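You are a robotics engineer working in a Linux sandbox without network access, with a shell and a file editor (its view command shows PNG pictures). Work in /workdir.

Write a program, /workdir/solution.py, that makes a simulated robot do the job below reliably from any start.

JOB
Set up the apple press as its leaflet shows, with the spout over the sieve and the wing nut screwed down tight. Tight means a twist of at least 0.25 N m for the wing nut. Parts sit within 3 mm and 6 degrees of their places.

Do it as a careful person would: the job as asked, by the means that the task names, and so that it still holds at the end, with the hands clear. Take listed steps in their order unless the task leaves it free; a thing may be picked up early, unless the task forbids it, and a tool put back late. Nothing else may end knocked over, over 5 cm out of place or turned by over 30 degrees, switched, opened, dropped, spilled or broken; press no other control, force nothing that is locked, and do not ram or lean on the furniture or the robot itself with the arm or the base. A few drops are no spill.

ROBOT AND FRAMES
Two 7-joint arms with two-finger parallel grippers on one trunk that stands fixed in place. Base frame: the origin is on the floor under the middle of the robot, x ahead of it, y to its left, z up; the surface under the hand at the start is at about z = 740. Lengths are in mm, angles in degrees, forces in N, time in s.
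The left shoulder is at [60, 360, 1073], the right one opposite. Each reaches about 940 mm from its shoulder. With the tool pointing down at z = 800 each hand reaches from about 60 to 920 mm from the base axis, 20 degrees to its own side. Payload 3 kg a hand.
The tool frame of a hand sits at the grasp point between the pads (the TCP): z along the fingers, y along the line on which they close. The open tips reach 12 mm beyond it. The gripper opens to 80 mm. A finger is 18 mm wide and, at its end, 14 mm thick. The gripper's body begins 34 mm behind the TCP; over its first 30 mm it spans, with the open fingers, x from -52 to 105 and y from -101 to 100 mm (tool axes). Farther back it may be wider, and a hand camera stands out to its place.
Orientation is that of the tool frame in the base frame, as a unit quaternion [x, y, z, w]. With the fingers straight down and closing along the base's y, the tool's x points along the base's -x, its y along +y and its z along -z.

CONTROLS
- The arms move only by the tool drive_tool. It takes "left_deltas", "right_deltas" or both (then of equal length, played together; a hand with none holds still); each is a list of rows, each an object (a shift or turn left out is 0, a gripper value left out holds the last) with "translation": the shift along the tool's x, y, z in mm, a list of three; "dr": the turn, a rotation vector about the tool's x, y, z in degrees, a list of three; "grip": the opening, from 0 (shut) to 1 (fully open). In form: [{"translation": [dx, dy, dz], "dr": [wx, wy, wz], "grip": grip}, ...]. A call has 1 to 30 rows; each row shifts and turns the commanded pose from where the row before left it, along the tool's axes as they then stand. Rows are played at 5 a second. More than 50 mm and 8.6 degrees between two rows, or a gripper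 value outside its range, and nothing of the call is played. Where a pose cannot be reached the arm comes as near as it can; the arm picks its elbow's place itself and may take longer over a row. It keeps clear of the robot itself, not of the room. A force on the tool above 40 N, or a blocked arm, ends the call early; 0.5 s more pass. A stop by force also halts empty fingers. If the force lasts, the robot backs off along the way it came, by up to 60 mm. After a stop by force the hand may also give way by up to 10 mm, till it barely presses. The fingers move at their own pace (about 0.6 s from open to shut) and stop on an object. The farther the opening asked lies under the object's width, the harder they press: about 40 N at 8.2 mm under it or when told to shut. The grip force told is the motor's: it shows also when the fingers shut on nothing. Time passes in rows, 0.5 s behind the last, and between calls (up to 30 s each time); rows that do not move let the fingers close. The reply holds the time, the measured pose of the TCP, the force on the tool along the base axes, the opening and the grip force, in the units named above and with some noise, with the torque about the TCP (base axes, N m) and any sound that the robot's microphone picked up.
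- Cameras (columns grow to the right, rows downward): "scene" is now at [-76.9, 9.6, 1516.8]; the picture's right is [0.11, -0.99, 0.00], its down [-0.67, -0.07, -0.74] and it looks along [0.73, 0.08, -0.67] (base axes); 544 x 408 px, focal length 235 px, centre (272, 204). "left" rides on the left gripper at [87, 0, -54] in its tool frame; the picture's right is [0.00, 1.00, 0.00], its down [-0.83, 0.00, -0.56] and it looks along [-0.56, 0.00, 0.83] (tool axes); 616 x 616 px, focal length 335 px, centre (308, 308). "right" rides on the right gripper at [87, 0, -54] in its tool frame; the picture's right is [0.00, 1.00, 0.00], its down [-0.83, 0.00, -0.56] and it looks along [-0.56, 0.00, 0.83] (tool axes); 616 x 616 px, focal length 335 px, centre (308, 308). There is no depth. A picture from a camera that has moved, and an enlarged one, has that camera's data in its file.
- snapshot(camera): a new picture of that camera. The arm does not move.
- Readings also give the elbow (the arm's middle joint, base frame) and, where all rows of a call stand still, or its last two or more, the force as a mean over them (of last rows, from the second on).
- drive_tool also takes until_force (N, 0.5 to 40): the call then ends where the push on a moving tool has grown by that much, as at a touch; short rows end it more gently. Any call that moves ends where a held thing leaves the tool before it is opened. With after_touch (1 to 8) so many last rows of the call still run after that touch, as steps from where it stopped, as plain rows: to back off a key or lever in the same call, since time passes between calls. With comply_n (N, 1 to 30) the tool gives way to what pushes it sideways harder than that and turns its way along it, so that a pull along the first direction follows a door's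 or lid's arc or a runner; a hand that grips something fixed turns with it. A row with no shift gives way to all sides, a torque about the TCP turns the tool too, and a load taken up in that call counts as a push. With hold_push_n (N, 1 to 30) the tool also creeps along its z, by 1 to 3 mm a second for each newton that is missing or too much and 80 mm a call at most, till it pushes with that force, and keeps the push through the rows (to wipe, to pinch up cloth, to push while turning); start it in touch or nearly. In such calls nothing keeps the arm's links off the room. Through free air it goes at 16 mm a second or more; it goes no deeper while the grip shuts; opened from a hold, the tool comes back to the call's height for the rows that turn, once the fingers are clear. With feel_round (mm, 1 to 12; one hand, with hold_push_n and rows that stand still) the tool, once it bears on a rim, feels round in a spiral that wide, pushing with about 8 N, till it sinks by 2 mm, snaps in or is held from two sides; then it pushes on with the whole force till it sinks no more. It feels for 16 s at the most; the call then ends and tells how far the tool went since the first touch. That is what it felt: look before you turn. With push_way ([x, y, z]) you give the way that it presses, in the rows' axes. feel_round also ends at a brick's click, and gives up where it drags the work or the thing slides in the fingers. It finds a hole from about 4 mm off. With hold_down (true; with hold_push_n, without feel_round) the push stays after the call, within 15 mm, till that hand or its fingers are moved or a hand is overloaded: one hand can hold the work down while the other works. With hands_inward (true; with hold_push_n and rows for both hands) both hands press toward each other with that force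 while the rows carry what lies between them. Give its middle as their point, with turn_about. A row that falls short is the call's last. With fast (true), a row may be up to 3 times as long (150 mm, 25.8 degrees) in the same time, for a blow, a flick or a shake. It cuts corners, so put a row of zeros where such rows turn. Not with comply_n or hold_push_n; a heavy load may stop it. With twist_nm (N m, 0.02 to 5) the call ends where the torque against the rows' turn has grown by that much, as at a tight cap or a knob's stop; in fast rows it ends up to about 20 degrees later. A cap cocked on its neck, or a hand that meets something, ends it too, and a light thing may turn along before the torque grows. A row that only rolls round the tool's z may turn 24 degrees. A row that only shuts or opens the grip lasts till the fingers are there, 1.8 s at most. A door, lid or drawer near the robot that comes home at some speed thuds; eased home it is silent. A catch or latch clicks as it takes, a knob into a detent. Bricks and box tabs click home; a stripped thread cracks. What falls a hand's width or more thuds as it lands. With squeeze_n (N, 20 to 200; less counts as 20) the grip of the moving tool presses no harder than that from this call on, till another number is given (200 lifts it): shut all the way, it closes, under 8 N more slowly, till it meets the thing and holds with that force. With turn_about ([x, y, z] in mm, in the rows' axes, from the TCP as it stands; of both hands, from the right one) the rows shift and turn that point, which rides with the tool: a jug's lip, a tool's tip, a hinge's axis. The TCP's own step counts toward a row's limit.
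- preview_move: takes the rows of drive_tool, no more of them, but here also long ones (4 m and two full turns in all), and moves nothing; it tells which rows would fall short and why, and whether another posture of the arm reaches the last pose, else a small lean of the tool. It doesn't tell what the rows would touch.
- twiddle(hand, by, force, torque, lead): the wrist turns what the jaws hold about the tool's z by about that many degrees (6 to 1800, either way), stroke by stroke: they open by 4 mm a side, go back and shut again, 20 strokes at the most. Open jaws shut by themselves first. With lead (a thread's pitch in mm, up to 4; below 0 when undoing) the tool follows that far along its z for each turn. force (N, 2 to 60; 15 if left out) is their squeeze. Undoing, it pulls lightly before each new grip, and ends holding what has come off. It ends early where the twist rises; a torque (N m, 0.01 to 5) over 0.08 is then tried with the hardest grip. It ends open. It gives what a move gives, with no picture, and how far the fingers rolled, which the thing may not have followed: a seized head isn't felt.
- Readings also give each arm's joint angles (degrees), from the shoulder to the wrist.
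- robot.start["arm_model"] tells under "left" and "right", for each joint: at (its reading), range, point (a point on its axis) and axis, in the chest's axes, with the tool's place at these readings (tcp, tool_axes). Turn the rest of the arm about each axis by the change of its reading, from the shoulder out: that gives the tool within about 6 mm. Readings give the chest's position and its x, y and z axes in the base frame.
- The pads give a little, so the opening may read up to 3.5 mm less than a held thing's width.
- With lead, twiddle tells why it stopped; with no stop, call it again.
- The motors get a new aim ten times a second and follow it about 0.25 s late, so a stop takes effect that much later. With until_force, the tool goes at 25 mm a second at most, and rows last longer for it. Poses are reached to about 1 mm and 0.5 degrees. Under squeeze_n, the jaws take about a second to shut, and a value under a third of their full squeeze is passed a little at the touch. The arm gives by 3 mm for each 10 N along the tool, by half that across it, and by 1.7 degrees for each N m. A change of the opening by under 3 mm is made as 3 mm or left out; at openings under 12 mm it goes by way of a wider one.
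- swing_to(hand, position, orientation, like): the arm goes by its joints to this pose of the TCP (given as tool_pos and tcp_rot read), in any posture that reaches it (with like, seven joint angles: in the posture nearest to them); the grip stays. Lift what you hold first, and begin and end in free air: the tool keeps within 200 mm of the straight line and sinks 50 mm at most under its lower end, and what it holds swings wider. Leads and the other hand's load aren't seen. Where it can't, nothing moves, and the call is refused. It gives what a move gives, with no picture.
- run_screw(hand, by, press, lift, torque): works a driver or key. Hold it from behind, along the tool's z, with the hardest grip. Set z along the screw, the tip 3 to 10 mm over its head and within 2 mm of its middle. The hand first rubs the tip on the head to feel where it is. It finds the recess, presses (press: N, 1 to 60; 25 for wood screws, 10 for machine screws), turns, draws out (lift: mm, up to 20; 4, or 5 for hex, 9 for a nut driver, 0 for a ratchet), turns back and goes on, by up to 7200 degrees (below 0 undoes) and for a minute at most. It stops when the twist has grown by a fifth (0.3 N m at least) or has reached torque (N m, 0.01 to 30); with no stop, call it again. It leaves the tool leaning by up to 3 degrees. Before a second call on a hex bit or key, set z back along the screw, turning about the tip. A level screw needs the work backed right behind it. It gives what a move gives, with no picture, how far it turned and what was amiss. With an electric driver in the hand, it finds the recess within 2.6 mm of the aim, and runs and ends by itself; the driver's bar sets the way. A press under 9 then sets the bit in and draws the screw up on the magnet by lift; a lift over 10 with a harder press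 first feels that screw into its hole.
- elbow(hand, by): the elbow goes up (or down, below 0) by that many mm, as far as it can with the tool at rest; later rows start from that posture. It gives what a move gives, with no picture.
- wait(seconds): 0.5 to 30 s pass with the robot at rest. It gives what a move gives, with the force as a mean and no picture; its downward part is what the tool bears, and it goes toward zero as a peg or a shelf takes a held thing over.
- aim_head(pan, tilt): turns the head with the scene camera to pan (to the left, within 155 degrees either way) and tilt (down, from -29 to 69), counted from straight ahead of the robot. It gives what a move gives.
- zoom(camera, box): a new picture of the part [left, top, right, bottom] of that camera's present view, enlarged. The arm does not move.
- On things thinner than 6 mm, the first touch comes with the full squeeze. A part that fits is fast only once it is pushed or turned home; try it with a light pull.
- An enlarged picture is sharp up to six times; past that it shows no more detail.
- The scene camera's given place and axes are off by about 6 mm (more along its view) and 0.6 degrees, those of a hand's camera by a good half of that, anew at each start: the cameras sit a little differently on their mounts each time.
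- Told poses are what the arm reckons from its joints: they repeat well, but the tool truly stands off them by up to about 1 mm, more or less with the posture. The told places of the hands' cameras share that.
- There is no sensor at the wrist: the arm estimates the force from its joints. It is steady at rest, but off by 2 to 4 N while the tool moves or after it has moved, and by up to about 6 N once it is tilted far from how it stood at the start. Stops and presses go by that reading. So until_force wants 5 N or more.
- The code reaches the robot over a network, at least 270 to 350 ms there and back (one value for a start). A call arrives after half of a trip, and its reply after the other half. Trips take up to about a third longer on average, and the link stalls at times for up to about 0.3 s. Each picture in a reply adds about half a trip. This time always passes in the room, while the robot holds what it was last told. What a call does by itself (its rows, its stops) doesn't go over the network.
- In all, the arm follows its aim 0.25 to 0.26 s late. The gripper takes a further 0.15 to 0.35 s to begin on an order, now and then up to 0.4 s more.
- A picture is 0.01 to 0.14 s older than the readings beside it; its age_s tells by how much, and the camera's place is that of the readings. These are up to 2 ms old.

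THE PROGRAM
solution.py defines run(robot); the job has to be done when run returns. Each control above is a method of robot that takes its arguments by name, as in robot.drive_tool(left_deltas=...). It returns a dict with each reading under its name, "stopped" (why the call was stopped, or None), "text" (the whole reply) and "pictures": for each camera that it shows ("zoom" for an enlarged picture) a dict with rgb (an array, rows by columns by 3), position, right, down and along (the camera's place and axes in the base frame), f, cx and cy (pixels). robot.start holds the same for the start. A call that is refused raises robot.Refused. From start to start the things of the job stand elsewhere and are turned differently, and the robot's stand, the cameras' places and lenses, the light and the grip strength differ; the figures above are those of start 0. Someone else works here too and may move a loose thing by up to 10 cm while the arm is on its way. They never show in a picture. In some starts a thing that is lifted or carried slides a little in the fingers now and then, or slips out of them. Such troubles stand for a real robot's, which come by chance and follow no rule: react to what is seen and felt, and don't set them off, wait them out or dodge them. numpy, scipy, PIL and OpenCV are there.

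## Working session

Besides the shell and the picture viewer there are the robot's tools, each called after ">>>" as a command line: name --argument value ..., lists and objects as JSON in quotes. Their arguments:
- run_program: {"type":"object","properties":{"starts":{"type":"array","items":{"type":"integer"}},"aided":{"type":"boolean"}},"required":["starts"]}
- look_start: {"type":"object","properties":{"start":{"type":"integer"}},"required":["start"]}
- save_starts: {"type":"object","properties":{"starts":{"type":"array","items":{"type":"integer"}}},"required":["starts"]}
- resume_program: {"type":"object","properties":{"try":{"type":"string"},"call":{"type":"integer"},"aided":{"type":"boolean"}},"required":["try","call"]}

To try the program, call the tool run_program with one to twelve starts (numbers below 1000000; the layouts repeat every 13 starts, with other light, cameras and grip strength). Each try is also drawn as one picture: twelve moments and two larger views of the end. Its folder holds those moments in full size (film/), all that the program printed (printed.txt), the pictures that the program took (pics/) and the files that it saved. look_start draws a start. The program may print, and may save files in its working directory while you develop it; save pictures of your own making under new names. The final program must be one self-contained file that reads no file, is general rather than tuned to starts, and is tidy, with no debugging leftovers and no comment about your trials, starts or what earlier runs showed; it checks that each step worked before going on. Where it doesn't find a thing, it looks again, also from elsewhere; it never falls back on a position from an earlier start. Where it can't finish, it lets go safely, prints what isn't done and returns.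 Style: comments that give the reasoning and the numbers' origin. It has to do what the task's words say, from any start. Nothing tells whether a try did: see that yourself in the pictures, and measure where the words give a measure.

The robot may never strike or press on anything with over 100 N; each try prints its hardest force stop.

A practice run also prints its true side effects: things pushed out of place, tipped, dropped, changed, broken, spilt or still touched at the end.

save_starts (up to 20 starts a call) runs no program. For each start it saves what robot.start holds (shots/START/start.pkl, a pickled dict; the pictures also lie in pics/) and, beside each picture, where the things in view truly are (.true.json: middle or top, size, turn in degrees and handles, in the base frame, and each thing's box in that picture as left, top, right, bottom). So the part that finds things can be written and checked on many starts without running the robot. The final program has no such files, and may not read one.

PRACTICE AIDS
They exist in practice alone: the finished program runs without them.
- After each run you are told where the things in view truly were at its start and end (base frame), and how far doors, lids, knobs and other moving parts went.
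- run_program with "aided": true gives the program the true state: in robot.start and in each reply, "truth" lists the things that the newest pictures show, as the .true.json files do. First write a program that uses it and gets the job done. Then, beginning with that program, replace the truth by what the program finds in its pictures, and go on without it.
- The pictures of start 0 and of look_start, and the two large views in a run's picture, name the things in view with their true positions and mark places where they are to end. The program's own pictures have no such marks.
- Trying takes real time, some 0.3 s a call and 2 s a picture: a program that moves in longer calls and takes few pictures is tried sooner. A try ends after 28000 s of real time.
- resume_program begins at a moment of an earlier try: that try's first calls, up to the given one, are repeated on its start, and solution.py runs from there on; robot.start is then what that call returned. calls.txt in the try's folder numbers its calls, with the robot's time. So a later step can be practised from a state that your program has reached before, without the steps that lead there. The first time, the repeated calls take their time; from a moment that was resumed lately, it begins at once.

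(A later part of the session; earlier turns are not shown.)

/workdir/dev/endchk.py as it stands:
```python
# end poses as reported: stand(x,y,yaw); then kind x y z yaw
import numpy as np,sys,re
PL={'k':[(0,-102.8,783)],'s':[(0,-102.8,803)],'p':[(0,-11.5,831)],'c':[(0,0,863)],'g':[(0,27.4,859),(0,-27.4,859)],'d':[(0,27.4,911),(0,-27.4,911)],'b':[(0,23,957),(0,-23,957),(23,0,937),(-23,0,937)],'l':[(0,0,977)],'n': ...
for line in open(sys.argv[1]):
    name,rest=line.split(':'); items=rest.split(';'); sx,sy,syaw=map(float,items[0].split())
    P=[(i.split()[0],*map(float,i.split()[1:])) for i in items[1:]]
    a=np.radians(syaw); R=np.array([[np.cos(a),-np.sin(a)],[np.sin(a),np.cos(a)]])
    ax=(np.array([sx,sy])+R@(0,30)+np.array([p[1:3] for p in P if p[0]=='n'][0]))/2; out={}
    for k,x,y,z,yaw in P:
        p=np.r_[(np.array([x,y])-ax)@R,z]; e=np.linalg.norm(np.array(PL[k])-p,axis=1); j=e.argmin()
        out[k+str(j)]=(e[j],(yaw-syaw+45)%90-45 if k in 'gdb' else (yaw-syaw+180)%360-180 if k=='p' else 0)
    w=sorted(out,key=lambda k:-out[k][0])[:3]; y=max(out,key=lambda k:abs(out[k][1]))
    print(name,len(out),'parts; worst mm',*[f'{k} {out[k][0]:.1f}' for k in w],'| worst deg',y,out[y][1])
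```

>>> run_program --starts '[152,1024,1025,1026,1027,1028,1029,1030,1031,1032,1033,1034]' --aided false

```text
start 152: the program ran to its end; ended at 1259 s after 492 calls; force stops 0; side effects: none; picture: runs/075_start152/film.png
truly, at the start (base frame, mm): press stand middle [594.0, 63.0, 873.0], turned -96.0 degrees; juice beaker middle [555.0, 371.0, 765.0], turned -180.0 degrees; juice sieve middle [481.0, 217.0, 753.0], turned 142.0 degrees; drip pan middle [694.0, 269.0, 751.0], turned -91.0 degrees; slatted cage middle [755.0, -123.0, 780.0], turned 84.0 degrees; apple pulp bag middle [637.0, 501.0, 776.0], turned 148.0 degrees; half-moon board middle [639.0, -340.0, 756.0], turned -87.0 degrees; apple pulp bag middle [769.0, 432.0, 776.0], turned 112.0 degrees; half-moon board middle [842.0, -260.0, 756.0], turned 34.0 degrees; pressing block middle [613.0, -239.0, 750.0], turned 153.0 degrees; pressing block middle [720.0, -459.0, 750.0], turned -155.0 degrees; pressing block middle [635.0, -110.0, 750.0], turned -84.0 degrees; pressing block middle [527.0, -148.0, 750.0], turned 156.0 degrees; pressure plate middle [554.0, -343.0, 750.0], turned -93.0 degrees; wing nut middle [530.0, 495.0, 755.0], turned -84.0 degrees
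truly, at the end (base frame, mm): press stand middle [594.0, 63.0, 873.0], turned -96.0 degrees; juice beaker middle [522.0, 71.0, 783.0], turned 175.0 degrees; juice sieve middle [522.0, 71.0, 803.0], turned 92.0 degrees; drip pan middle [613.0, 61.0, 831.0], turned -96.0 degrees; slatted cage middle [624.0, 59.0, 863.0], turned 102.0 degrees; apple pulp bag middle [598.0, 63.0, 859.0], turned 83.0 degrees; half-moon board middle [651.0, 56.0, 911.0], turned -96.0 degrees; apple pulp bag middle [651.0, 57.0, 859.0], turned -95.0 degrees; half-moon board middle [597.0, 64.0, 911.0], turned 84.0 degrees; pressing block middle [627.0, 83.0, 937.0], turned -6.0 degrees; pressing block middle [646.0, 58.0, 957.0], turned -96.0 degrees; pressing block middle [601.0, 63.0, 957.0], turned -96.0 degrees; pressing block middle [622.0, 37.0, 937.0], turned -6.0 degrees; pressure plate middle [625.0, 59.0, 977.0], turned -51.0 degrees; wing nut middle [624.0, 60.0, 1007.0], turned -95.0 degrees
The press is set up and the nut is tight.

start 1024: the program ran to its end; ended at 1132 s after 452 calls; force stops 0; side effects: none; picture: runs/075_start1024/film.png
truly, at the start (base frame, mm): press stand middle [577.0, 53.0, 873.0], turned -86.0 degrees; juice beaker middle [505.0, 498.0, 765.0], turned 88.0 degrees; juice sieve middle [542.0, 291.0, 753.0], turned -93.0 degrees; drip pan middle [785.0, 258.0, 751.0], turned -94.0 degrees; slatted cage middle [791.0, -158.0, 780.0], turned 42.0 degrees; apple pulp bag middle [619.0, 197.0, 776.0], turned -177.0 degrees; half-moon board middle [671.0, -472.0, 756.0], turned -176.0 degrees; apple pulp bag middle [754.0, 433.0, 776.0], turned 110.0 degrees; half-moon board middle [775.0, -357.0, 756.0], turned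 101.0 degrees; pressing block middle [493.0, -146.0, 750.0], turned -85.0 degrees; pressing block middle [454.0, -254.0, 750.0], turned -81.0 degrees; pressing block middle [587.0, -174.0, 750.0], turned 134.0 degrees; pressing block middle [609.0, -285.0, 750.0], turned 115.0 degrees; pressure plate middle [511.0, -379.0, 750.0], turned 161.0 degrees; wing nut middle [583.0, 457.0, 755.0], turned 90.0 degrees
truly, at the end (base frame, mm): press stand middle [577.0, 53.0, 873.0], turned -86.0 degrees; juice beaker middle [504.0, 48.0, 783.0], turned -43.0 degrees; juice sieve middle [504.0, 48.0, 803.0], turned -74.0 degrees; drip pan middle [596.0, 55.0, 831.0], turned -86.0 degrees; slatted cage middle [607.0, 55.0, 863.0], turned 76.0 degrees; apple pulp bag middle [633.0, 58.0, 859.0], turned -86.0 degrees; half-moon board middle [635.0, 56.0, 911.0], turned -86.0 degrees; apple pulp bag middle [579.0, 53.0, 859.0], turned 94.0 degrees; half-moon board middle [580.0, 52.0, 911.0], turned 94.0 degrees; pressing block middle [605.0, 78.0, 937.0], turned 3.0 degrees; pressing block middle [630.0, 57.0, 957.0], turned -86.0 degrees; pressing block middle [609.0, 32.0, 937.0], turned 4.0 degrees; pressing block middle [584.0, 53.0, 957.0], turned 94.0 degrees; pressure plate middle [606.0, 54.0, 977.0], turned -135.0 degrees; wing nut middle [607.0, 55.0, 1007.0], turned -94.0 degrees
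The press is set up and the nut is tight.

start 1025: the program ran to its end; ended at 1236 s after 500 calls; force stops 0; side effects: none; picture: runs/075_start1025/film.png
truly, at the start (base frame, mm): press stand middle [666.0, 90.0, 873.0], turned -90.0 degrees; juice beaker middle [525.0, 244.0, 765.0], turned 20.0 degrees; juice sieve middle [522.0, 375.0, 753.0], turned 129.0 degrees; drip pan middle [698.0, 300.0, 751.0], turned -82.0 degrees; slatted cage middle [706.0, -125.0, 780.0], turned -15.0 degrees; apple pulp bag middle [644.0, 475.0, 776.0], turned -91.0 degrees; half-moon board middle [647.0, -287.0, 756.0], turned -83.0 degrees; apple pulp bag middle [860.0, 468.0, 776.0], turned 163.0 degrees; half-moon board middle [731.0, -343.0, 756.0], turned 86.0 degrees; pressing block middle [513.0, -66.0, 750.0], turned -106.0 degrees; pressing block middle [504.0, -192.0, 750.0], turned -168.0 degrees; pressing block middle [461.0, -282.0, 750.0], turned 85.0 degrees; pressing block middle [579.0, -383.0, 750.0], turned -10.0 degrees; pressure plate middle [545.0, -278.0, 750.0], turned -150.0 degrees; wing nut middle [505.0, 486.0, 755.0], turned -101.0 degrees
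truly, at the end (base frame, mm): press stand middle [666.0, 90.0, 873.0], turned -90.0 degrees; juice beaker middle [593.0, 89.0, 783.0], turned -11.0 degrees; juice sieve middle [593.0, 90.0, 803.0], turned 9.0 degrees; drip pan middle [684.0, 90.0, 831.0], turned -90.0 degrees; slatted cage middle [697.0, 89.0, 863.0], turned -144.0 degrees; apple pulp bag middle [668.0, 90.0, 859.0], turned 90.0 degrees; half-moon board middle [723.0, 88.0, 911.0], turned -91.0 degrees; apple pulp bag middle [723.0, 90.0, 859.0], turned -90.0 degrees; half-moon board middle [668.0, 88.0, 911.0], turned 90.0 degrees; pressing block middle [718.0, 90.0, 957.0], turned -91.0 degrees; pressing block middle [696.0, 66.0, 937.0], turned 0.0 degrees; pressing block middle [673.0, 90.0, 957.0], turned 90.0 degrees; pressing block middle [697.0, 112.0, 937.0], turned 180.0 degrees; pressure plate middle [695.0, 90.0, 977.0], turned -137.0 degrees; wing nut middle [696.0, 89.0, 1007.0], turned -97.0 degrees
The press is set up and the nut is tight.

start 1026: the program ran to its end; ended at 1610 s after 632 calls; force stops 0; side effects: none; picture: runs/075_start1026/film.png
truly, at the start (base frame, mm): press stand middle [641.0, -29.0, 873.0], turned 95.0 degrees; juice beaker middle [517.0, 218.0, 765.0], turned 31.0 degrees; juice sieve middle [756.0, 348.0, 753.0], turned -83.0 degrees; drip pan middle [798.0, 210.0, 751.0], turned 91.0 degrees; slatted cage middle [756.0, -214.0, 780.0], turned -4.0 degrees; apple pulp bag middle [632.0, 215.0, 776.0], turned 75.0 degrees; half-moon board middle [663.0, -442.0, 756.0], turned -162.0 degrees; apple pulp bag middle [817.0, 465.0, 776.0], turned -146.0 degrees; half-moon board middle [868.0, -362.0, 756.0], turned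 79.0 degrees; pressing block middle [639.0, -235.0, 750.0], turned 99.0 degrees; pressing block middle [468.0, -21.0, 750.0], turned 103.0 degrees; pressing block middle [517.0, -187.0, 750.0], turned 111.0 degrees; pressing block middle [580.0, -288.0, 750.0], turned -80.0 degrees; pressure plate middle [461.0, -477.0, 750.0], turned -121.0 degrees; wing nut middle [619.0, 411.0, 755.0], turned -160.0 degrees
truly, at the end (base frame, mm): press stand middle [641.0, -29.0, 873.0], turned 95.0 degrees; juice beaker middle [713.0, -24.0, 783.0], turned 111.0 degrees; juice sieve middle [714.0, -24.0, 803.0], turned 131.0 degrees; drip pan middle [622.0, -31.0, 831.0], turned 94.0 degrees; slatted cage middle [610.0, -32.0, 863.0], turned -174.0 degrees; apple pulp bag middle [583.0, -35.0, 859.0], turned 96.0 degrees; half-moon board middle [638.0, -29.0, 911.0], turned -86.0 degrees; apple pulp bag middle [638.0, -30.0, 859.0], turned -85.0 degrees; half-moon board middle [581.0, -33.0, 911.0], turned 94.0 degrees; pressing block middle [609.0, -9.0, 937.0], turned 5.0 degrees; pressing block middle [634.0, -30.0, 957.0], turned 94.0 degrees; pressing block middle [587.0, -33.0, 957.0], turned -86.0 degrees; pressing block middle [612.0, -55.0, 937.0], turned -176.0 degrees; pressure plate middle [611.0, -33.0, 977.0], turned -41.0 degrees; wing nut middle [611.0, -32.0, 1007.0], turned -102.0 degrees
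Looking again: the fingers did not close on a cage as they should.
Looking again: a half-moon board slipped out of the fingers.
The press is set up and the nut is tight.

start 1027: the program ran to its end; ended at 1541 s after 579 calls; force stops 0; side effects: none; picture: runs/075_start1027/film.png
truly, at the start (base frame, mm): press stand middle [657.0, 26.0, 873.0], turned -89.0 degrees; juice beaker middle [592.0, 168.0, 765.0], turned -175.0 degrees; juice sieve middle [576.0, 280.0, 753.0], turned -87.0 degrees; drip pan middle [747.0, 256.0, 751.0], turned 79.0 degrees; slatted cage middle [761.0, -158.0, 780.0], turned -16.0 degrees; apple pulp bag middle [638.0, 512.0, 776.0], turned -144.0 degrees; half-moon board middle [703.0, -326.0, 756.0], turned -89.0 degrees; apple pulp bag middle [833.0, 456.0, 776.0], turned -78.0 degrees; half-moon board middle [901.0, -286.0, 756.0], turned 115.0 degrees; pressing block middle [506.0, -29.0, 750.0], turned 89.0 degrees; pressing block middle [853.0, -28.0, 750.0], turned -32.0 degrees; pressing block middle [581.0, -236.0, 750.0], turned -11.0 degrees; pressing block middle [921.0, -165.0, 750.0], turned 107.0 degrees; pressure plate middle [615.0, -358.0, 750.0], turned 101.0 degrees; wing nut middle [520.0, 455.0, 755.0], turned 87.0 degrees
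truly, at the end (base frame, mm): press stand middle [657.0, 26.0, 873.0], turned -89.0 degrees; juice beaker middle [585.0, 25.0, 783.0], turned 131.0 degrees; juice sieve middle [584.0, 26.0, 803.0], turned -70.0 degrees; drip pan middle [675.0, 27.0, 831.0], turned -89.0 degrees; slatted cage middle [688.0, 28.0, 863.0], turned -35.0 degrees; apple pulp bag middle [661.0, 28.0, 859.0], turned 91.0 degrees; half-moon board middle [660.0, 27.0, 911.0], turned 91.0 degrees; apple pulp bag middle [714.0, 29.0, 859.0], turned -89.0 degrees; half-moon board middle [715.0, 28.0, 911.0], turned -89.0 degrees; pressing block middle [688.0, 51.0, 937.0], turned 2.0 degrees; pressing block middle [711.0, 28.0, 957.0], turned 92.0 degrees; pressing block middle [689.0, 4.0, 937.0], turned -179.0 degrees; pressing block middle [665.0, 26.0, 957.0], turned 92.0 degrees; pressure plate middle [688.0, 26.0, 977.0], turned 133.0 degrees; wing nut middle [687.0, 27.0, 1007.0], turned 128.0 degrees
Looking again: the fingers did not close on a beaker as they should.
The press is set up and the nut is tight.

start 1028: the program ran to its end; ended at 1376 s after 553 calls; force stops 0; side effects: none; picture: runs/075_start1028/film.png
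truly, at the start (base frame, mm): press stand middle [580.0, 90.0, 873.0], turned -96.0 degrees; juice beaker middle [794.0, 202.0, 765.0], turned -84.0 degrees; juice sieve middle [496.0, 487.0, 753.0], turned 29.0 degrees; drip pan middle [645.0, 324.0, 751.0], turned -91.0 degrees; slatted cage middle [839.0, -210.0, 780.0], turned -39.0 degrees; apple pulp bag middle [623.0, 565.0, 776.0], turned -42.0 degrees; half-moon board middle [593.0, -390.0, 756.0], turned -63.0 degrees; apple pulp bag middle [803.0, 570.0, 776.0], turned -120.0 degrees; half-moon board middle [797.0, 91.0, 756.0], turned -14.0 degrees; pressing block middle [494.0, -323.0, 750.0], turned -95.0 degrees; pressing block middle [534.0, -109.0, 750.0], turned -27.0 degrees; pressing block middle [604.0, -188.0, 750.0], turned 92.0 degrees; pressing block middle [689.0, -96.0, 750.0], turned 50.0 degrees; pressure plate middle [485.0, -204.0, 750.0], turned 6.0 degrees; wing nut middle [475.0, 273.0, 755.0], turned -128.0 degrees
truly, at the end (base frame, mm): press stand middle [580.0, 90.0, 873.0], turned -96.0 degrees; juice beaker middle [507.0, 98.0, 783.0], turned -76.0 degrees; juice sieve middle [508.0, 97.0, 803.0], turned -120.0 degrees; drip pan middle [598.0, 88.0, 831.0], turned -96.0 degrees; slatted cage middle [611.0, 87.0, 863.0], turned -24.0 degrees; apple pulp bag middle [583.0, 89.0, 859.0], turned 84.0 degrees; half-moon board middle [583.0, 89.0, 911.0], turned 84.0 degrees; apple pulp bag middle [637.0, 84.0, 859.0], turned -96.0 degrees; half-moon board middle [638.0, 84.0, 911.0], turned -96.0 degrees; pressing block middle [587.0, 89.0, 957.0], turned -96.0 degrees; pressing block middle [614.0, 109.0, 937.0], turned 174.0 degrees; pressing block middle [608.0,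 63.0, 937.0], turned 174.0 degrees; pressing block middle [634.0, 84.0, 957.0], turned 84.0 degrees; pressure plate middle [611.0, 88.0, 977.0], turned 44.0 degrees; wing nut middle [610.0, 87.0, 1007.0], turned 172.0 degrees
Looking again: a pulp bag slipped out of the fingers.
The press is set up and the nut is tight.

start 1029: the program ran to its end; ended at 1198 s after 472 calls; force stops 0; side effects: none; picture: runs/075_start1029/film.png
truly, at the start (base frame, mm): press stand middle [594.0, 8.0, 873.0], turned -92.0 degrees; juice beaker middle [496.0, 167.0, 765.0], turned -99.0 degrees; juice sieve middle [536.0, 293.0, 753.0], turned -80.0 degrees; drip pan middle [678.0, 229.0, 751.0], turned -91.0 degrees; slatted cage middle [747.0, -192.0, 780.0], turned -64.0 degrees; apple pulp bag middle [674.0, 384.0, 776.0], turned -72.0 degrees; half-moon board middle [746.0, -500.0, 756.0], turned 62.0 degrees; apple pulp bag middle [823.0, 362.0, 776.0], turned -76.0 degrees; half-moon board middle [681.0, -344.0, 756.0], turned -164.0 degrees; pressing block middle [552.0, -148.0, 750.0], turned 180.0 degrees; pressing block middle [510.0, -394.0, 750.0], turned -27.0 degrees; pressing block middle [522.0, -237.0, 750.0], turned 51.0 degrees; pressing block middle [553.0, -316.0, 750.0], turned 6.0 degrees; pressure plate middle [556.0, -523.0, 750.0], turned 84.0 degrees; wing nut middle [513.0, 447.0, 755.0], turned 115.0 degrees
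truly, at the end (base frame, mm): press stand middle [594.0, 8.0, 873.0], turned -92.0 degrees; juice beaker middle [521.0, 10.0, 783.0], turned -116.0 degrees; juice sieve middle [522.0, 10.0, 803.0], turned 152.0 degrees; drip pan middle [613.0, 7.0, 831.0], turned -92.0 degrees; slatted cage middle [624.0, 7.0, 863.0], turned -56.0 degrees; apple pulp bag middle [596.0, 9.0, 859.0], turned 88.0 degrees; half-moon board middle [597.0, 7.0, 911.0], turned 88.0 degrees; apple pulp bag middle [651.0, 7.0, 859.0], turned -91.0 degrees; half-moon board middle [652.0, 6.0, 911.0], turned -92.0 degrees; pressing block middle [601.0, 8.0, 957.0], turned -91.0 degrees; pressing block middle [647.0, 5.0, 957.0], turned 88.0 degrees; pressing block middle [624.0, -16.0, 937.0], turned -1.0 degrees; pressing block middle [626.0, 30.0, 937.0], turned 179.0 degrees; pressure plate middle [623.0, 7.0, 977.0], turned 128.0 degrees; wing nut middle [624.0, 7.0, 1007.0], turned 91.0 degrees
The press is set up and the nut is tight.

start 1030: the program ran to its end; ended at 2025 s after 806 calls; force stops 0; side effects: none; picture: runs/075_start1030/film.png
truly, at the start (base frame, mm): press stand middle [625.0, 120.0, 873.0], turned 90.0 degrees; juice beaker middle [536.0, 307.0, 765.0], turned 79.0 degrees; juice sieve middle [540.0, 445.0, 753.0], turned -80.0 degrees; drip pan middle [698.0, 354.0, 751.0], turned -97.0 degrees; slatted cage middle [783.0, -52.0, 780.0], turned -93.0 degrees; apple pulp bag middle [736.0, 544.0, 776.0], turned -94.0 degrees; half-moon board middle [659.0, -282.0, 756.0], turned 3.0 degrees; apple pulp bag middle [923.0, 422.0, 776.0], turned -98.0 degrees; half-moon board middle [836.0, 156.0, 756.0], turned 29.0 degrees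; pressing block middle [685.0, -194.0, 750.0], turned 54.0 degrees; pressing block middle [674.0, -85.0, 750.0], turned -113.0 degrees; pressing block middle [853.0, -183.0, 750.0], turned -44.0 degrees; pressing block middle [758.0, -363.0, 750.0], turned 8.0 degrees; pressure plate middle [577.0, -182.0, 750.0], turned -132.0 degrees; wing nut middle [645.0, 561.0, 755.0], turned 150.0 degrees
truly, at the end (base frame, mm): press stand middle [625.0, 120.0, 873.0], turned 90.0 degrees; juice beaker middle [698.0, 120.0, 783.0], turned 109.0 degrees; juice sieve middle [698.0, 120.0, 803.0], turned -64.0 degrees; drip pan middle [608.0, 120.0, 831.0], turned 91.0 degrees; slatted cage middle [595.0, 119.0, 863.0], turned 109.0 degrees; apple pulp bag middle [623.0, 121.0, 859.0], turned -90.0 degrees; half-moon board middle [622.0, 119.0, 911.0], turned -90.0 degrees; apple pulp bag middle [569.0, 120.0, 859.0], turned 90.0 degrees; half-moon board middle [569.0, 119.0, 911.0], turned 90.0 degrees; pressing block middle [596.0, 97.0, 937.0], turned -180.0 degrees; pressing block middle [618.0, 120.0, 957.0], turned -89.0 degrees; pressing block middle [595.0, 143.0, 937.0], turned 1.0 degrees; pressing block middle [572.0, 120.0, 957.0], turned 91.0 degrees; pressure plate middle [595.0, 119.0, 977.0], turned -102.0 degrees; wing nut middle [595.0, 120.0, 1007.0], turned 111.0 degrees
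Looking again: a drip pan slipped out of the fingers.
Looking again: a cage slipped out of the fingers.
Looking again: a pulp bag slipped out of the fingers.
Looking again: a pulp bag slipped out of the fingers.
Looking again: a block is not plainly seen in the fingers.
The press is set up and the nut is tight.

start 1031: the program ran to its end; ended at 2040 s after 793 calls; force stops 0; side effects: none; picture: runs/075_start1031/film.png
truly, at the start (base frame, mm): press stand middle [655.0, 90.0, 873.0], turned -90.0 degrees; juice beaker middle [564.0, 260.0, 765.0], turned 38.0 degrees; juice sieve middle [564.0, 358.0, 753.0], turned 175.0 degrees; drip pan middle [723.0, 329.0, 751.0], turned -94.0 degrees; slatted cage middle [742.0, -98.0, 780.0], turned -96.0 degrees; apple pulp bag middle [682.0, 553.0, 776.0], turned -127.0 degrees; half-moon board middle [703.0, -240.0, 756.0], turned 134.0 degrees; apple pulp bag middle [895.0, 483.0, 776.0], turned -177.0 degrees; half-moon board middle [828.0, -296.0, 756.0], turned -77.0 degrees; pressing block middle [577.0, -48.0, 750.0], turned -8.0 degrees; pressing block middle [815.0, 39.0, 750.0], turned -83.0 degrees; pressing block middle [565.0, -158.0, 750.0], turned -51.0 degrees; pressing block middle [555.0, -340.0, 750.0], turned 125.0 degrees; pressure plate middle [707.0, -351.0, 750.0], turned -90.0 degrees; wing nut middle [563.0, 514.0, 755.0], turned -130.0 degrees
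truly, at the end (base frame, mm): press stand middle [655.0, 90.0, 873.0], turned -90.0 degrees; juice beaker middle [582.0, 90.0, 783.0], turned 54.0 degrees; juice sieve middle [583.0, 90.0, 803.0], turned 65.0 degrees; drip pan middle [673.0, 90.0, 831.0], turned -90.0 degrees; slatted cage middle [684.0, 91.0, 863.0], turned -72.0 degrees; apple pulp bag middle [658.0, 91.0, 859.0], turned 88.0 degrees; half-moon board middle [713.0, 89.0, 911.0], turned -90.0 degrees; apple pulp bag middle [713.0, 90.0, 859.0], turned -91.0 degrees; half-moon board middle [658.0, 91.0, 911.0], turned 90.0 degrees; pressing block middle [708.0, 90.0, 957.0], turned 92.0 degrees; pressing block middle [661.0, 89.0, 957.0], turned -90.0 degrees; pressing block middle [686.0, 67.0, 937.0], turned 0.0 degrees; pressing block middle [686.0, 113.0, 937.0], turned 0.0 degrees; pressure plate middle [685.0, 89.0, 977.0], turned -45.0 degrees; wing nut middle [685.0, 90.0, 1007.0], turned -89.0 degrees
Looking again: a sieve slipped out of the fingers.
Looking again: a pulp bag slipped out of the fingers.
Looking again: the fingers did not close on a half-moon board as they should.
Looking again: a block slipped out of the fingers.
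Looking again: a block slipped out of the fingers.
The press is set up and the nut is tight.

start 1032: the program ran to its end; ended at 1616 s after 646 calls; force stops 0; side effects: none; picture: runs/075_start1032/film.png
truly, at the start (base frame, mm): press stand middle [648.0, 49.0, 873.0], turned -105.0 degrees; juice beaker middle [560.0, 249.0, 765.0], turned -120.0 degrees; juice sieve middle [596.0, 529.0, 753.0], turned -169.0 degrees; drip pan middle [752.0, 266.0, 751.0], turned -90.0 degrees; slatted cage middle [879.0, -17.0, 780.0], turned 169.0 degrees; apple pulp bag middle [575.0, 361.0, 776.0], turned -117.0 degrees; half-moon board middle [903.0, -246.0, 756.0], turned -54.0 degrees; apple pulp bag middle [738.0, 452.0, 776.0], turned -29.0 degrees; half-moon board middle [751.0, -228.0, 756.0], turned 83.0 degrees; pressing block middle [652.0, -145.0, 750.0], turned -23.0 degrees; pressing block middle [624.0, -292.0, 750.0], turned 16.0 degrees; pressing block middle [543.0, -160.0, 750.0], turned 20.0 degrees; pressing block middle [833.0, -386.0, 750.0], turned -114.0 degrees; pressure plate middle [611.0, -405.0, 750.0], turned -39.0 degrees; wing nut middle [880.0, 436.0, 755.0], turned 64.0 degrees
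truly, at the end (base frame, mm): press stand middle [648.0, 49.0, 873.0], turned -105.0 degrees; juice beaker middle [578.0, 69.0, 783.0], turned -121.0 degrees; juice sieve middle [578.0, 70.0, 803.0], turned 161.0 degrees; drip pan middle [667.0, 44.0, 831.0], turned -105.0 degrees; slatted cage middle [677.0, 41.0, 863.0], turned -178.0 degrees; apple pulp bag middle [651.0, 48.0, 859.0], turned 72.0 degrees; half-moon board middle [704.0, 34.0, 911.0], turned -105.0 degrees; apple pulp bag middle [705.0, 35.0, 859.0], turned -105.0 degrees; half-moon board middle [650.0, 47.0, 911.0], turned 75.0 degrees; pressing block middle [655.0, 47.0, 957.0], turned -105.0 degrees; pressing block middle [683.0, 63.0, 937.0], turned 165.0 degrees; pressing block middle [671.0, 19.0, 937.0], turned 164.0 degrees; pressing block middle [700.0, 35.0, 957.0], turned -105.0 degrees; pressure plate middle [677.0, 40.0, 977.0], turned -8.0 degrees; wing nut middle [677.0, 41.0, 1007.0], turned -88.0 degrees
Looking again: the fingers did not close on a half-moon board as they should.
Looking again: a half-moon board slipped out of the fingers.
The press is set up and the nut is tight.

start 1033: the program ran to its end; ended at 2150 s after 823 calls; force stops 0; side effects: none; picture: runs/075_start1033/film.png
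truly, at the start (base frame, mm): press stand middle [595.0, 104.0, 873.0], turned -88.0 degrees; juice beaker middle [516.0, 264.0, 765.0], turned -101.0 degrees; juice sieve middle [827.0, 326.0, 753.0], turned 124.0 degrees; drip pan middle [666.0, 341.0, 751.0], turned -99.0 degrees; slatted cage middle [740.0, -86.0, 780.0], turned -166.0 degrees; apple pulp bag middle [717.0, 511.0, 776.0], turned 134.0 degrees; half-moon board middle [637.0, -245.0, 756.0], turned -95.0 degrees; apple pulp bag middle [958.0, 343.0, 776.0], turned 2.0 degrees; half-moon board middle [696.0, -429.0, 756.0], turned -147.0 degrees; pressing block middle [790.0, 81.0, 750.0], turned -24.0 degrees; pressing block middle [533.0, -253.0, 750.0], turned -166.0 degrees; pressing block middle [620.0, -111.0, 750.0], turned -69.0 degrees; pressing block middle [759.0, -255.0, 750.0], turned 169.0 degrees; pressure plate middle [513.0, -346.0, 750.0], turned 137.0 degrees; wing nut middle [526.0, 383.0, 755.0], turned -83.0 degrees
truly, at the end (base frame, mm): press stand middle [595.0, 104.0, 873.0], turned -88.0 degrees; juice beaker middle [522.0, 102.0, 783.0], turned -130.0 degrees; juice sieve middle [523.0, 102.0, 803.0], turned 111.0 degrees; drip pan middle [614.0, 105.0, 831.0], turned -88.0 degrees; slatted cage middle [626.0, 104.0, 863.0], turned -14.0 degrees; apple pulp bag middle [597.0, 105.0, 859.0], turned 91.0 degrees; half-moon board middle [598.0, 105.0, 911.0], turned 92.0 degrees; apple pulp bag middle [653.0, 105.0, 859.0], turned -94.0 degrees; half-moon board middle [653.0, 105.0, 911.0], turned -88.0 degrees; pressing block middle [602.0, 104.0, 957.0], turned -88.0 degrees; pressing block middle [625.0, 127.0, 937.0], turned 2.0 degrees; pressing block middle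 [649.0, 106.0, 957.0], turned -88.0 degrees; pressing block middle [626.0, 83.0, 937.0], turned -178.0 degrees; pressure plate middle [625.0, 104.0, 977.0], turned -116.0 degrees; wing nut middle [625.0, 105.0, 1007.0], turned -54.0 degrees
Looking again: the fingers did not close on a half-moon board as they should.
Looking again: a half-moon board slipped out of the fingers.
Looking again: a block slipped out of the fingers.
Looking again: a wing nut slipped out of the fingers.
The press is set up and the nut is tight; but a pulp bag is off its place, and no finger can move it.

start 1034: the program ran to its end; ended at 1995 s after 780 calls; force stops 0; side effects: none; picture: runs/075_start1034/film.png
truly, at the start (base frame, mm): press stand middle [606.0, 54.0, 873.0], turned -91.0 degrees; juice beaker middle [515.0, 220.0, 765.0], turned -60.0 degrees; juice sieve middle [542.0, 338.0, 753.0], turned 28.0 degrees; drip pan middle [696.0, 268.0, 751.0], turned 164.0 degrees; slatted cage middle [757.0, -142.0, 780.0], turned -26.0 degrees; apple pulp bag middle [600.0, 532.0, 776.0], turned 110.0 degrees; half-moon board middle [596.0, -216.0, 756.0], turned 82.0 degrees; apple pulp bag middle [805.0, 498.0, 776.0], turned 78.0 degrees; half-moon board middle [735.0, -295.0, 756.0], turned -1.0 degrees; pressing block middle [823.0, 34.0, 750.0], turned 6.0 degrees; pressing block middle [507.0, -129.0, 750.0], turned 1.0 degrees; pressing block middle [510.0, -231.0, 750.0], turned 69.0 degrees; pressing block middle [612.0, -451.0, 750.0], turned 123.0 degrees; pressure plate middle [488.0, -348.0, 750.0], turned 0.0 degrees; wing nut middle [460.0, 396.0, 755.0], turned 96.0 degrees
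truly, at the end (base frame, mm): press stand middle [606.0, 54.0, 873.0], turned -91.0 degrees; juice beaker middle [533.0, 56.0, 783.0], turned -91.0 degrees; juice sieve middle [534.0, 56.0, 803.0], turned -93.0 degrees; drip pan middle [625.0, 54.0, 831.0], turned -91.0 degrees; slatted cage middle [636.0, 54.0, 863.0], turned -1.0 degrees; apple pulp bag middle [663.0, 53.0, 859.0], turned -91.0 degrees; half-moon board middle [608.0, 53.0, 911.0], turned 88.0 degrees; apple pulp bag middle [609.0, 54.0, 859.0], turned 88.0 degrees; half-moon board middle [663.0, 52.0, 911.0], turned -92.0 degrees; pressing block middle [613.0, 53.0, 957.0], turned -90.0 degrees; pressing block middle [658.0, 54.0, 957.0], turned -91.0 degrees; pressing block middle [637.0, 77.0, 937.0], turned 179.0 degrees; pressing block middle [636.0, 31.0, 937.0], turned -1.0 degrees; pressure plate middle [636.0, 53.0, 977.0], turned 104.0 degrees; wing nut middle [636.0, 53.0, 1007.0], turned 86.0 degrees
Looking again: a half-moon board slipped out of the fingers.
Looking again: a half-moon board slipped out of the fingers.
Looking again: a half-moon board slipped out of the fingers.
Looking again: a block slipped out of the fingers.
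The press is set up and the nut is tight.
```

```bash
cd /workdir && cat > /tmp/e75.txt <<'E'
152:594 63 -96;k 522 71 783 0;s 522 71 803 0;p 613 61 831 -96;c 624 59 863 0;g 598 63 859 83;d 651 56 911 -96;g 651 57 859 -95;d 597 64 911 84;b 627 83 937 -6;b 646 58 957 -96;b 601 63 957 -96;b 622 37 937 -6;l 625 59 977 0;n 624 60 1007 0
1024:577 53 -86;k 504 48 783 0;s 504 48 803 0;p 596 55 831 -86;c 607 55 863 0;g 633 58 859 -86;d 635 56 911 -86;g 579 53 859 94;d 580 52 911 94;b 605 78 937 3;b 630 57 957 -86;b 609 32 937 4;b 584 53 957 94;l 606 54 977 0;n 607 55 1007 0
1025:666 90 -90;k 593 89 783 0;s 593 90 803 0;p 684 90 831 -90;c 697 89 863 0;g 668 90 859 90;d 723 88 911 -91;g 723 90 859 -90;d 668 88 911 90;b 718 90 957 -91;b 696 66 937 0;b 673 90 957 90;b 697 112 937 180;l 695 90 977 0;n 696 89 1007 0
1026:641 -29 95;k 713 -24 783 0;s 714 -24 803 0;p 622 -31 831 94;c 610 -32 863 0;g 583 -35 859 96;d 638 -29 911 -86;g 638 -30 859 -85;d 581 -33 911 94;b 609 -9 937 5;b 634 -30 957 94;b 587 -33 957 -86;b 612 -55 937 -176;l 611 -33 977 0;n 611 -32 1007 0
1027:657 26 -89;k 585 25 783 0;s 584 26 803 0;p 675 27 831 -89;c 688 28 863 0;g 661 28 859 91;d 660 27 911 91;g 714 29 859 -89;d 715 28 911 -89;b 688 51 937 2;b 711 28 957 92;b 689 4 937 -179;b 665 26 957 92;l 688 26 977 0;n 687 27 1007 0
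1028:580 90 -96;k 507 98 783 0;s 508 97 803 0;p 598 88 831 -96;c 611 87 863 0;g 583 89 859 84;d 583 89 911 84;g 637 84 859 -96;d 638 84 911 -96;b 587 89 957 -96;b 614 109 937 174;b 608 63 937 174;b 634 84 957 84;l 611 88 977 0;n 610 87 1007 0
1029:594 8 -92;k 521 10 783 0;s 522 10 803 0;p 613 7 831 -92;c 624 7 863 0;g 596 9 859 88;d 597 7 911 88;g 651 7 859 -91;d 652 6 911 -92;b 601 8 957 -91;b 647 5 957 88;b 624 -16 937 -1;b 626 30 937 179;l 623 7 977 0;n 624 7 1007 0
1030:625 120 90;k 698 120 783 0;s 698 120 803 0;p 608 120 831 91;c 595 119 863 0;g 623 121 859 -90;d 622 119 911 -90;g 569 120 859 90;d 569 119 911 90;b 596 97 937 -180;b 618 120 957 -89;b 595 143 937 1;b 572 120 957 91;l 595 119 977 0;n 595 120 1007 0
1031:655 90 -90;k 582 90 783 0;s 583 90 803 0;p 673 90 831 -90;c 684 91 863 0;g 658 91 859 88;d 713 89 911 -90;g 713 90 859 -91;d 658 91 911 90;b 708 90 957 92;b 661 89 957 -90;b 686 67 937 0;b 686 113 937 0;l 685 89 977 0;n 685 90 1007 0
1032:648 49 -105;k 578 69 783 0;s 578 70 803 0;p 667 44 831 -105;c 677 41 863 0;g 651 48 859 72;d 704 34 911 -105;g 705 35 859 -105;d 650 47 911 75;b 655 47 957 -105;b 683 63 937 165;b 671 19 937 164;b 700 35 957 -105;l 677 40 977 0;n 677 41 1007 0
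1033:595 104 -88;k 522 102 783 0;s 523 102 803 0;p 614 105 831 -88;c 626 104 863 0;g 597 105 859 91;d 598 105 911 92;g 653 105 859 -94;d 653 105 911 -88;b 602 104 957 -88;b 625 127 937 2;b 649 106 957 -88;b 626 83 937 -178;l 625 104 977 0;n 625 105 1007 0
1034:606 54 -91;k 533 56 783 0;s 534 56 803 0;p 625 54 831 -91;c 636 54 863 0;g 663 53 859 -91;d 608 53 911 88;g 609 54 859 88;d 663 52 911 -92;b 613 53 957 -90;b 658 54 957 -91;b 637 77 937 179;b 636 31 937 -1;l 636 53 977 0;n 636 53 1007 0
E
python3 dev/endchk.py /tmp/e75.txt; cp solution.py dev/keep/final_075.py; ls runs/075_start1033; grep -n "" runs/075_start1033/calls.txt | sed -n 1,3p; ls runs/075_start1033/pics | tr '\n' ' ' | cut -c1-1800
```

```text
152 14 parts; worst mm l0 1.4 g1 1.3 d1 1.2 | worst deg g1 -1.0
1024 14 parts; worst mm g0 1.7 l0 1.4 d1 1.2 | worst deg b3 -1.0
1025 14 parts; worst mm d1 1.6 d0 1.6 b3 1.1 | worst deg d0 -1.0
1026 14 parts; worst mm d0 3.0 b0 1.4 s0 1.3 | worst deg p0 -1.0
1027 14 parts; worst mm g1 2.2 b3 1.9 g0 1.8 | worst deg b3 1.0
1028 14 parts; worst mm b3 1.9 l0 1.5 b0 1.3 | worst deg k0 0
1029 14 parts; worst mm g1 1.2 b3 1.2 b0 1.2 | worst deg g0 1.0
1030 14 parts; worst mm d0 1.7 p0 1.5 g0 1.4 | worst deg p0 1.0
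1031 14 parts; worst mm c0 1.4 b1 1.4 d0 1.2 | worst deg g1 -2.0
1032 14 parts; worst mm s0 2.3 g0 1.8 d1 1.3 | worst deg g1 -3.0
1033 14 parts; worst mm c0 1.4 b3 1.3 g0 1.2 | worst deg g0 -6.0
1034 14 parts; worst mm b0 1.5 s0 1.2 k0 1.0 | worst deg d1 -1.0
calls.txt
film
film.png
pics
printed.txt
solution.py
1:1 2.2 s drive_tool
2:2 4.6 s drive_tool
3:3 7.3 s drive_tool
000_left.json 000_left.png 000_right.json 000_right.png 000_scene.json 000_scene.png 005_left.json 005_left.png 007_left.json 007_left.png 010_left.json 010_left.png 012_left.json 012_left.png 016_right.json 016_right.png 019_right.json 019_right.png 022_right.json 022_right.png 024_right.json 024_right.png 028_zoom.json 028_zoom.png 032_zoom.json 032_zoom.png 036_zoom.json 036_zoom.png 040_zoom.json 040_zoom.png 046_zoom.json 046_zoom.png 049_zoom.json 049_zoom.png 053_zoom.json 053_zoom.png 057_zoom.json 057_zoom.png 063_right.json 063_right.png 068_right.json 068_right.png 072_right.json 072_right.png 073_right.json 073_right.png 075_right.json 075_right.png 081_right.json 081_right.png 088_left.json 088_left.png 092_left.json 092_left.png 096_left.json 096_left.png 097_left.json 097_left.png 100_left.json 100_left.png 105_left.json 105_left.png 109_left.json 109_left.png 113_left.json 113_left.png 120_left.json 120_left.png 124_left.json 124_left.png 129_right.json 129_right.png 135_right.json 135_right.png 140_left.json 140_left.png 144_left.json 144_left.png 148_left.json 148_left.png 149_left.json 149_left.png 151_left.json 151_left.png 157_left.json 157_left.png 163_left.json 163_left.png 166_zoom.json 166_zoom.png 169_zoom.json 169_zoom.png 172_zoom.json 172_zoom.png 177_zoom.json 177_zoom.png 180_left.json 180_left.png 184_left.json 184_left.png 190_left.json 190_left.png 191_left.json 191_left.png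 193_left.json 193_left.png 199_left.json 199_left.png 203_left.json 203_left.png 207_left.json 207_left.png 212_left.json 212_left.png 213_left.json 213_left.png 215_left.json 215_left.png 220_left.json 220_left.png 224_zoom.json 224_zoom.png 227_zoom.json 227_zoom.png 230_zoom.json 230_zoom.png 234_zoom.json 234_zoom.png 239_left.json 239_left.png 243_left.json 243
```

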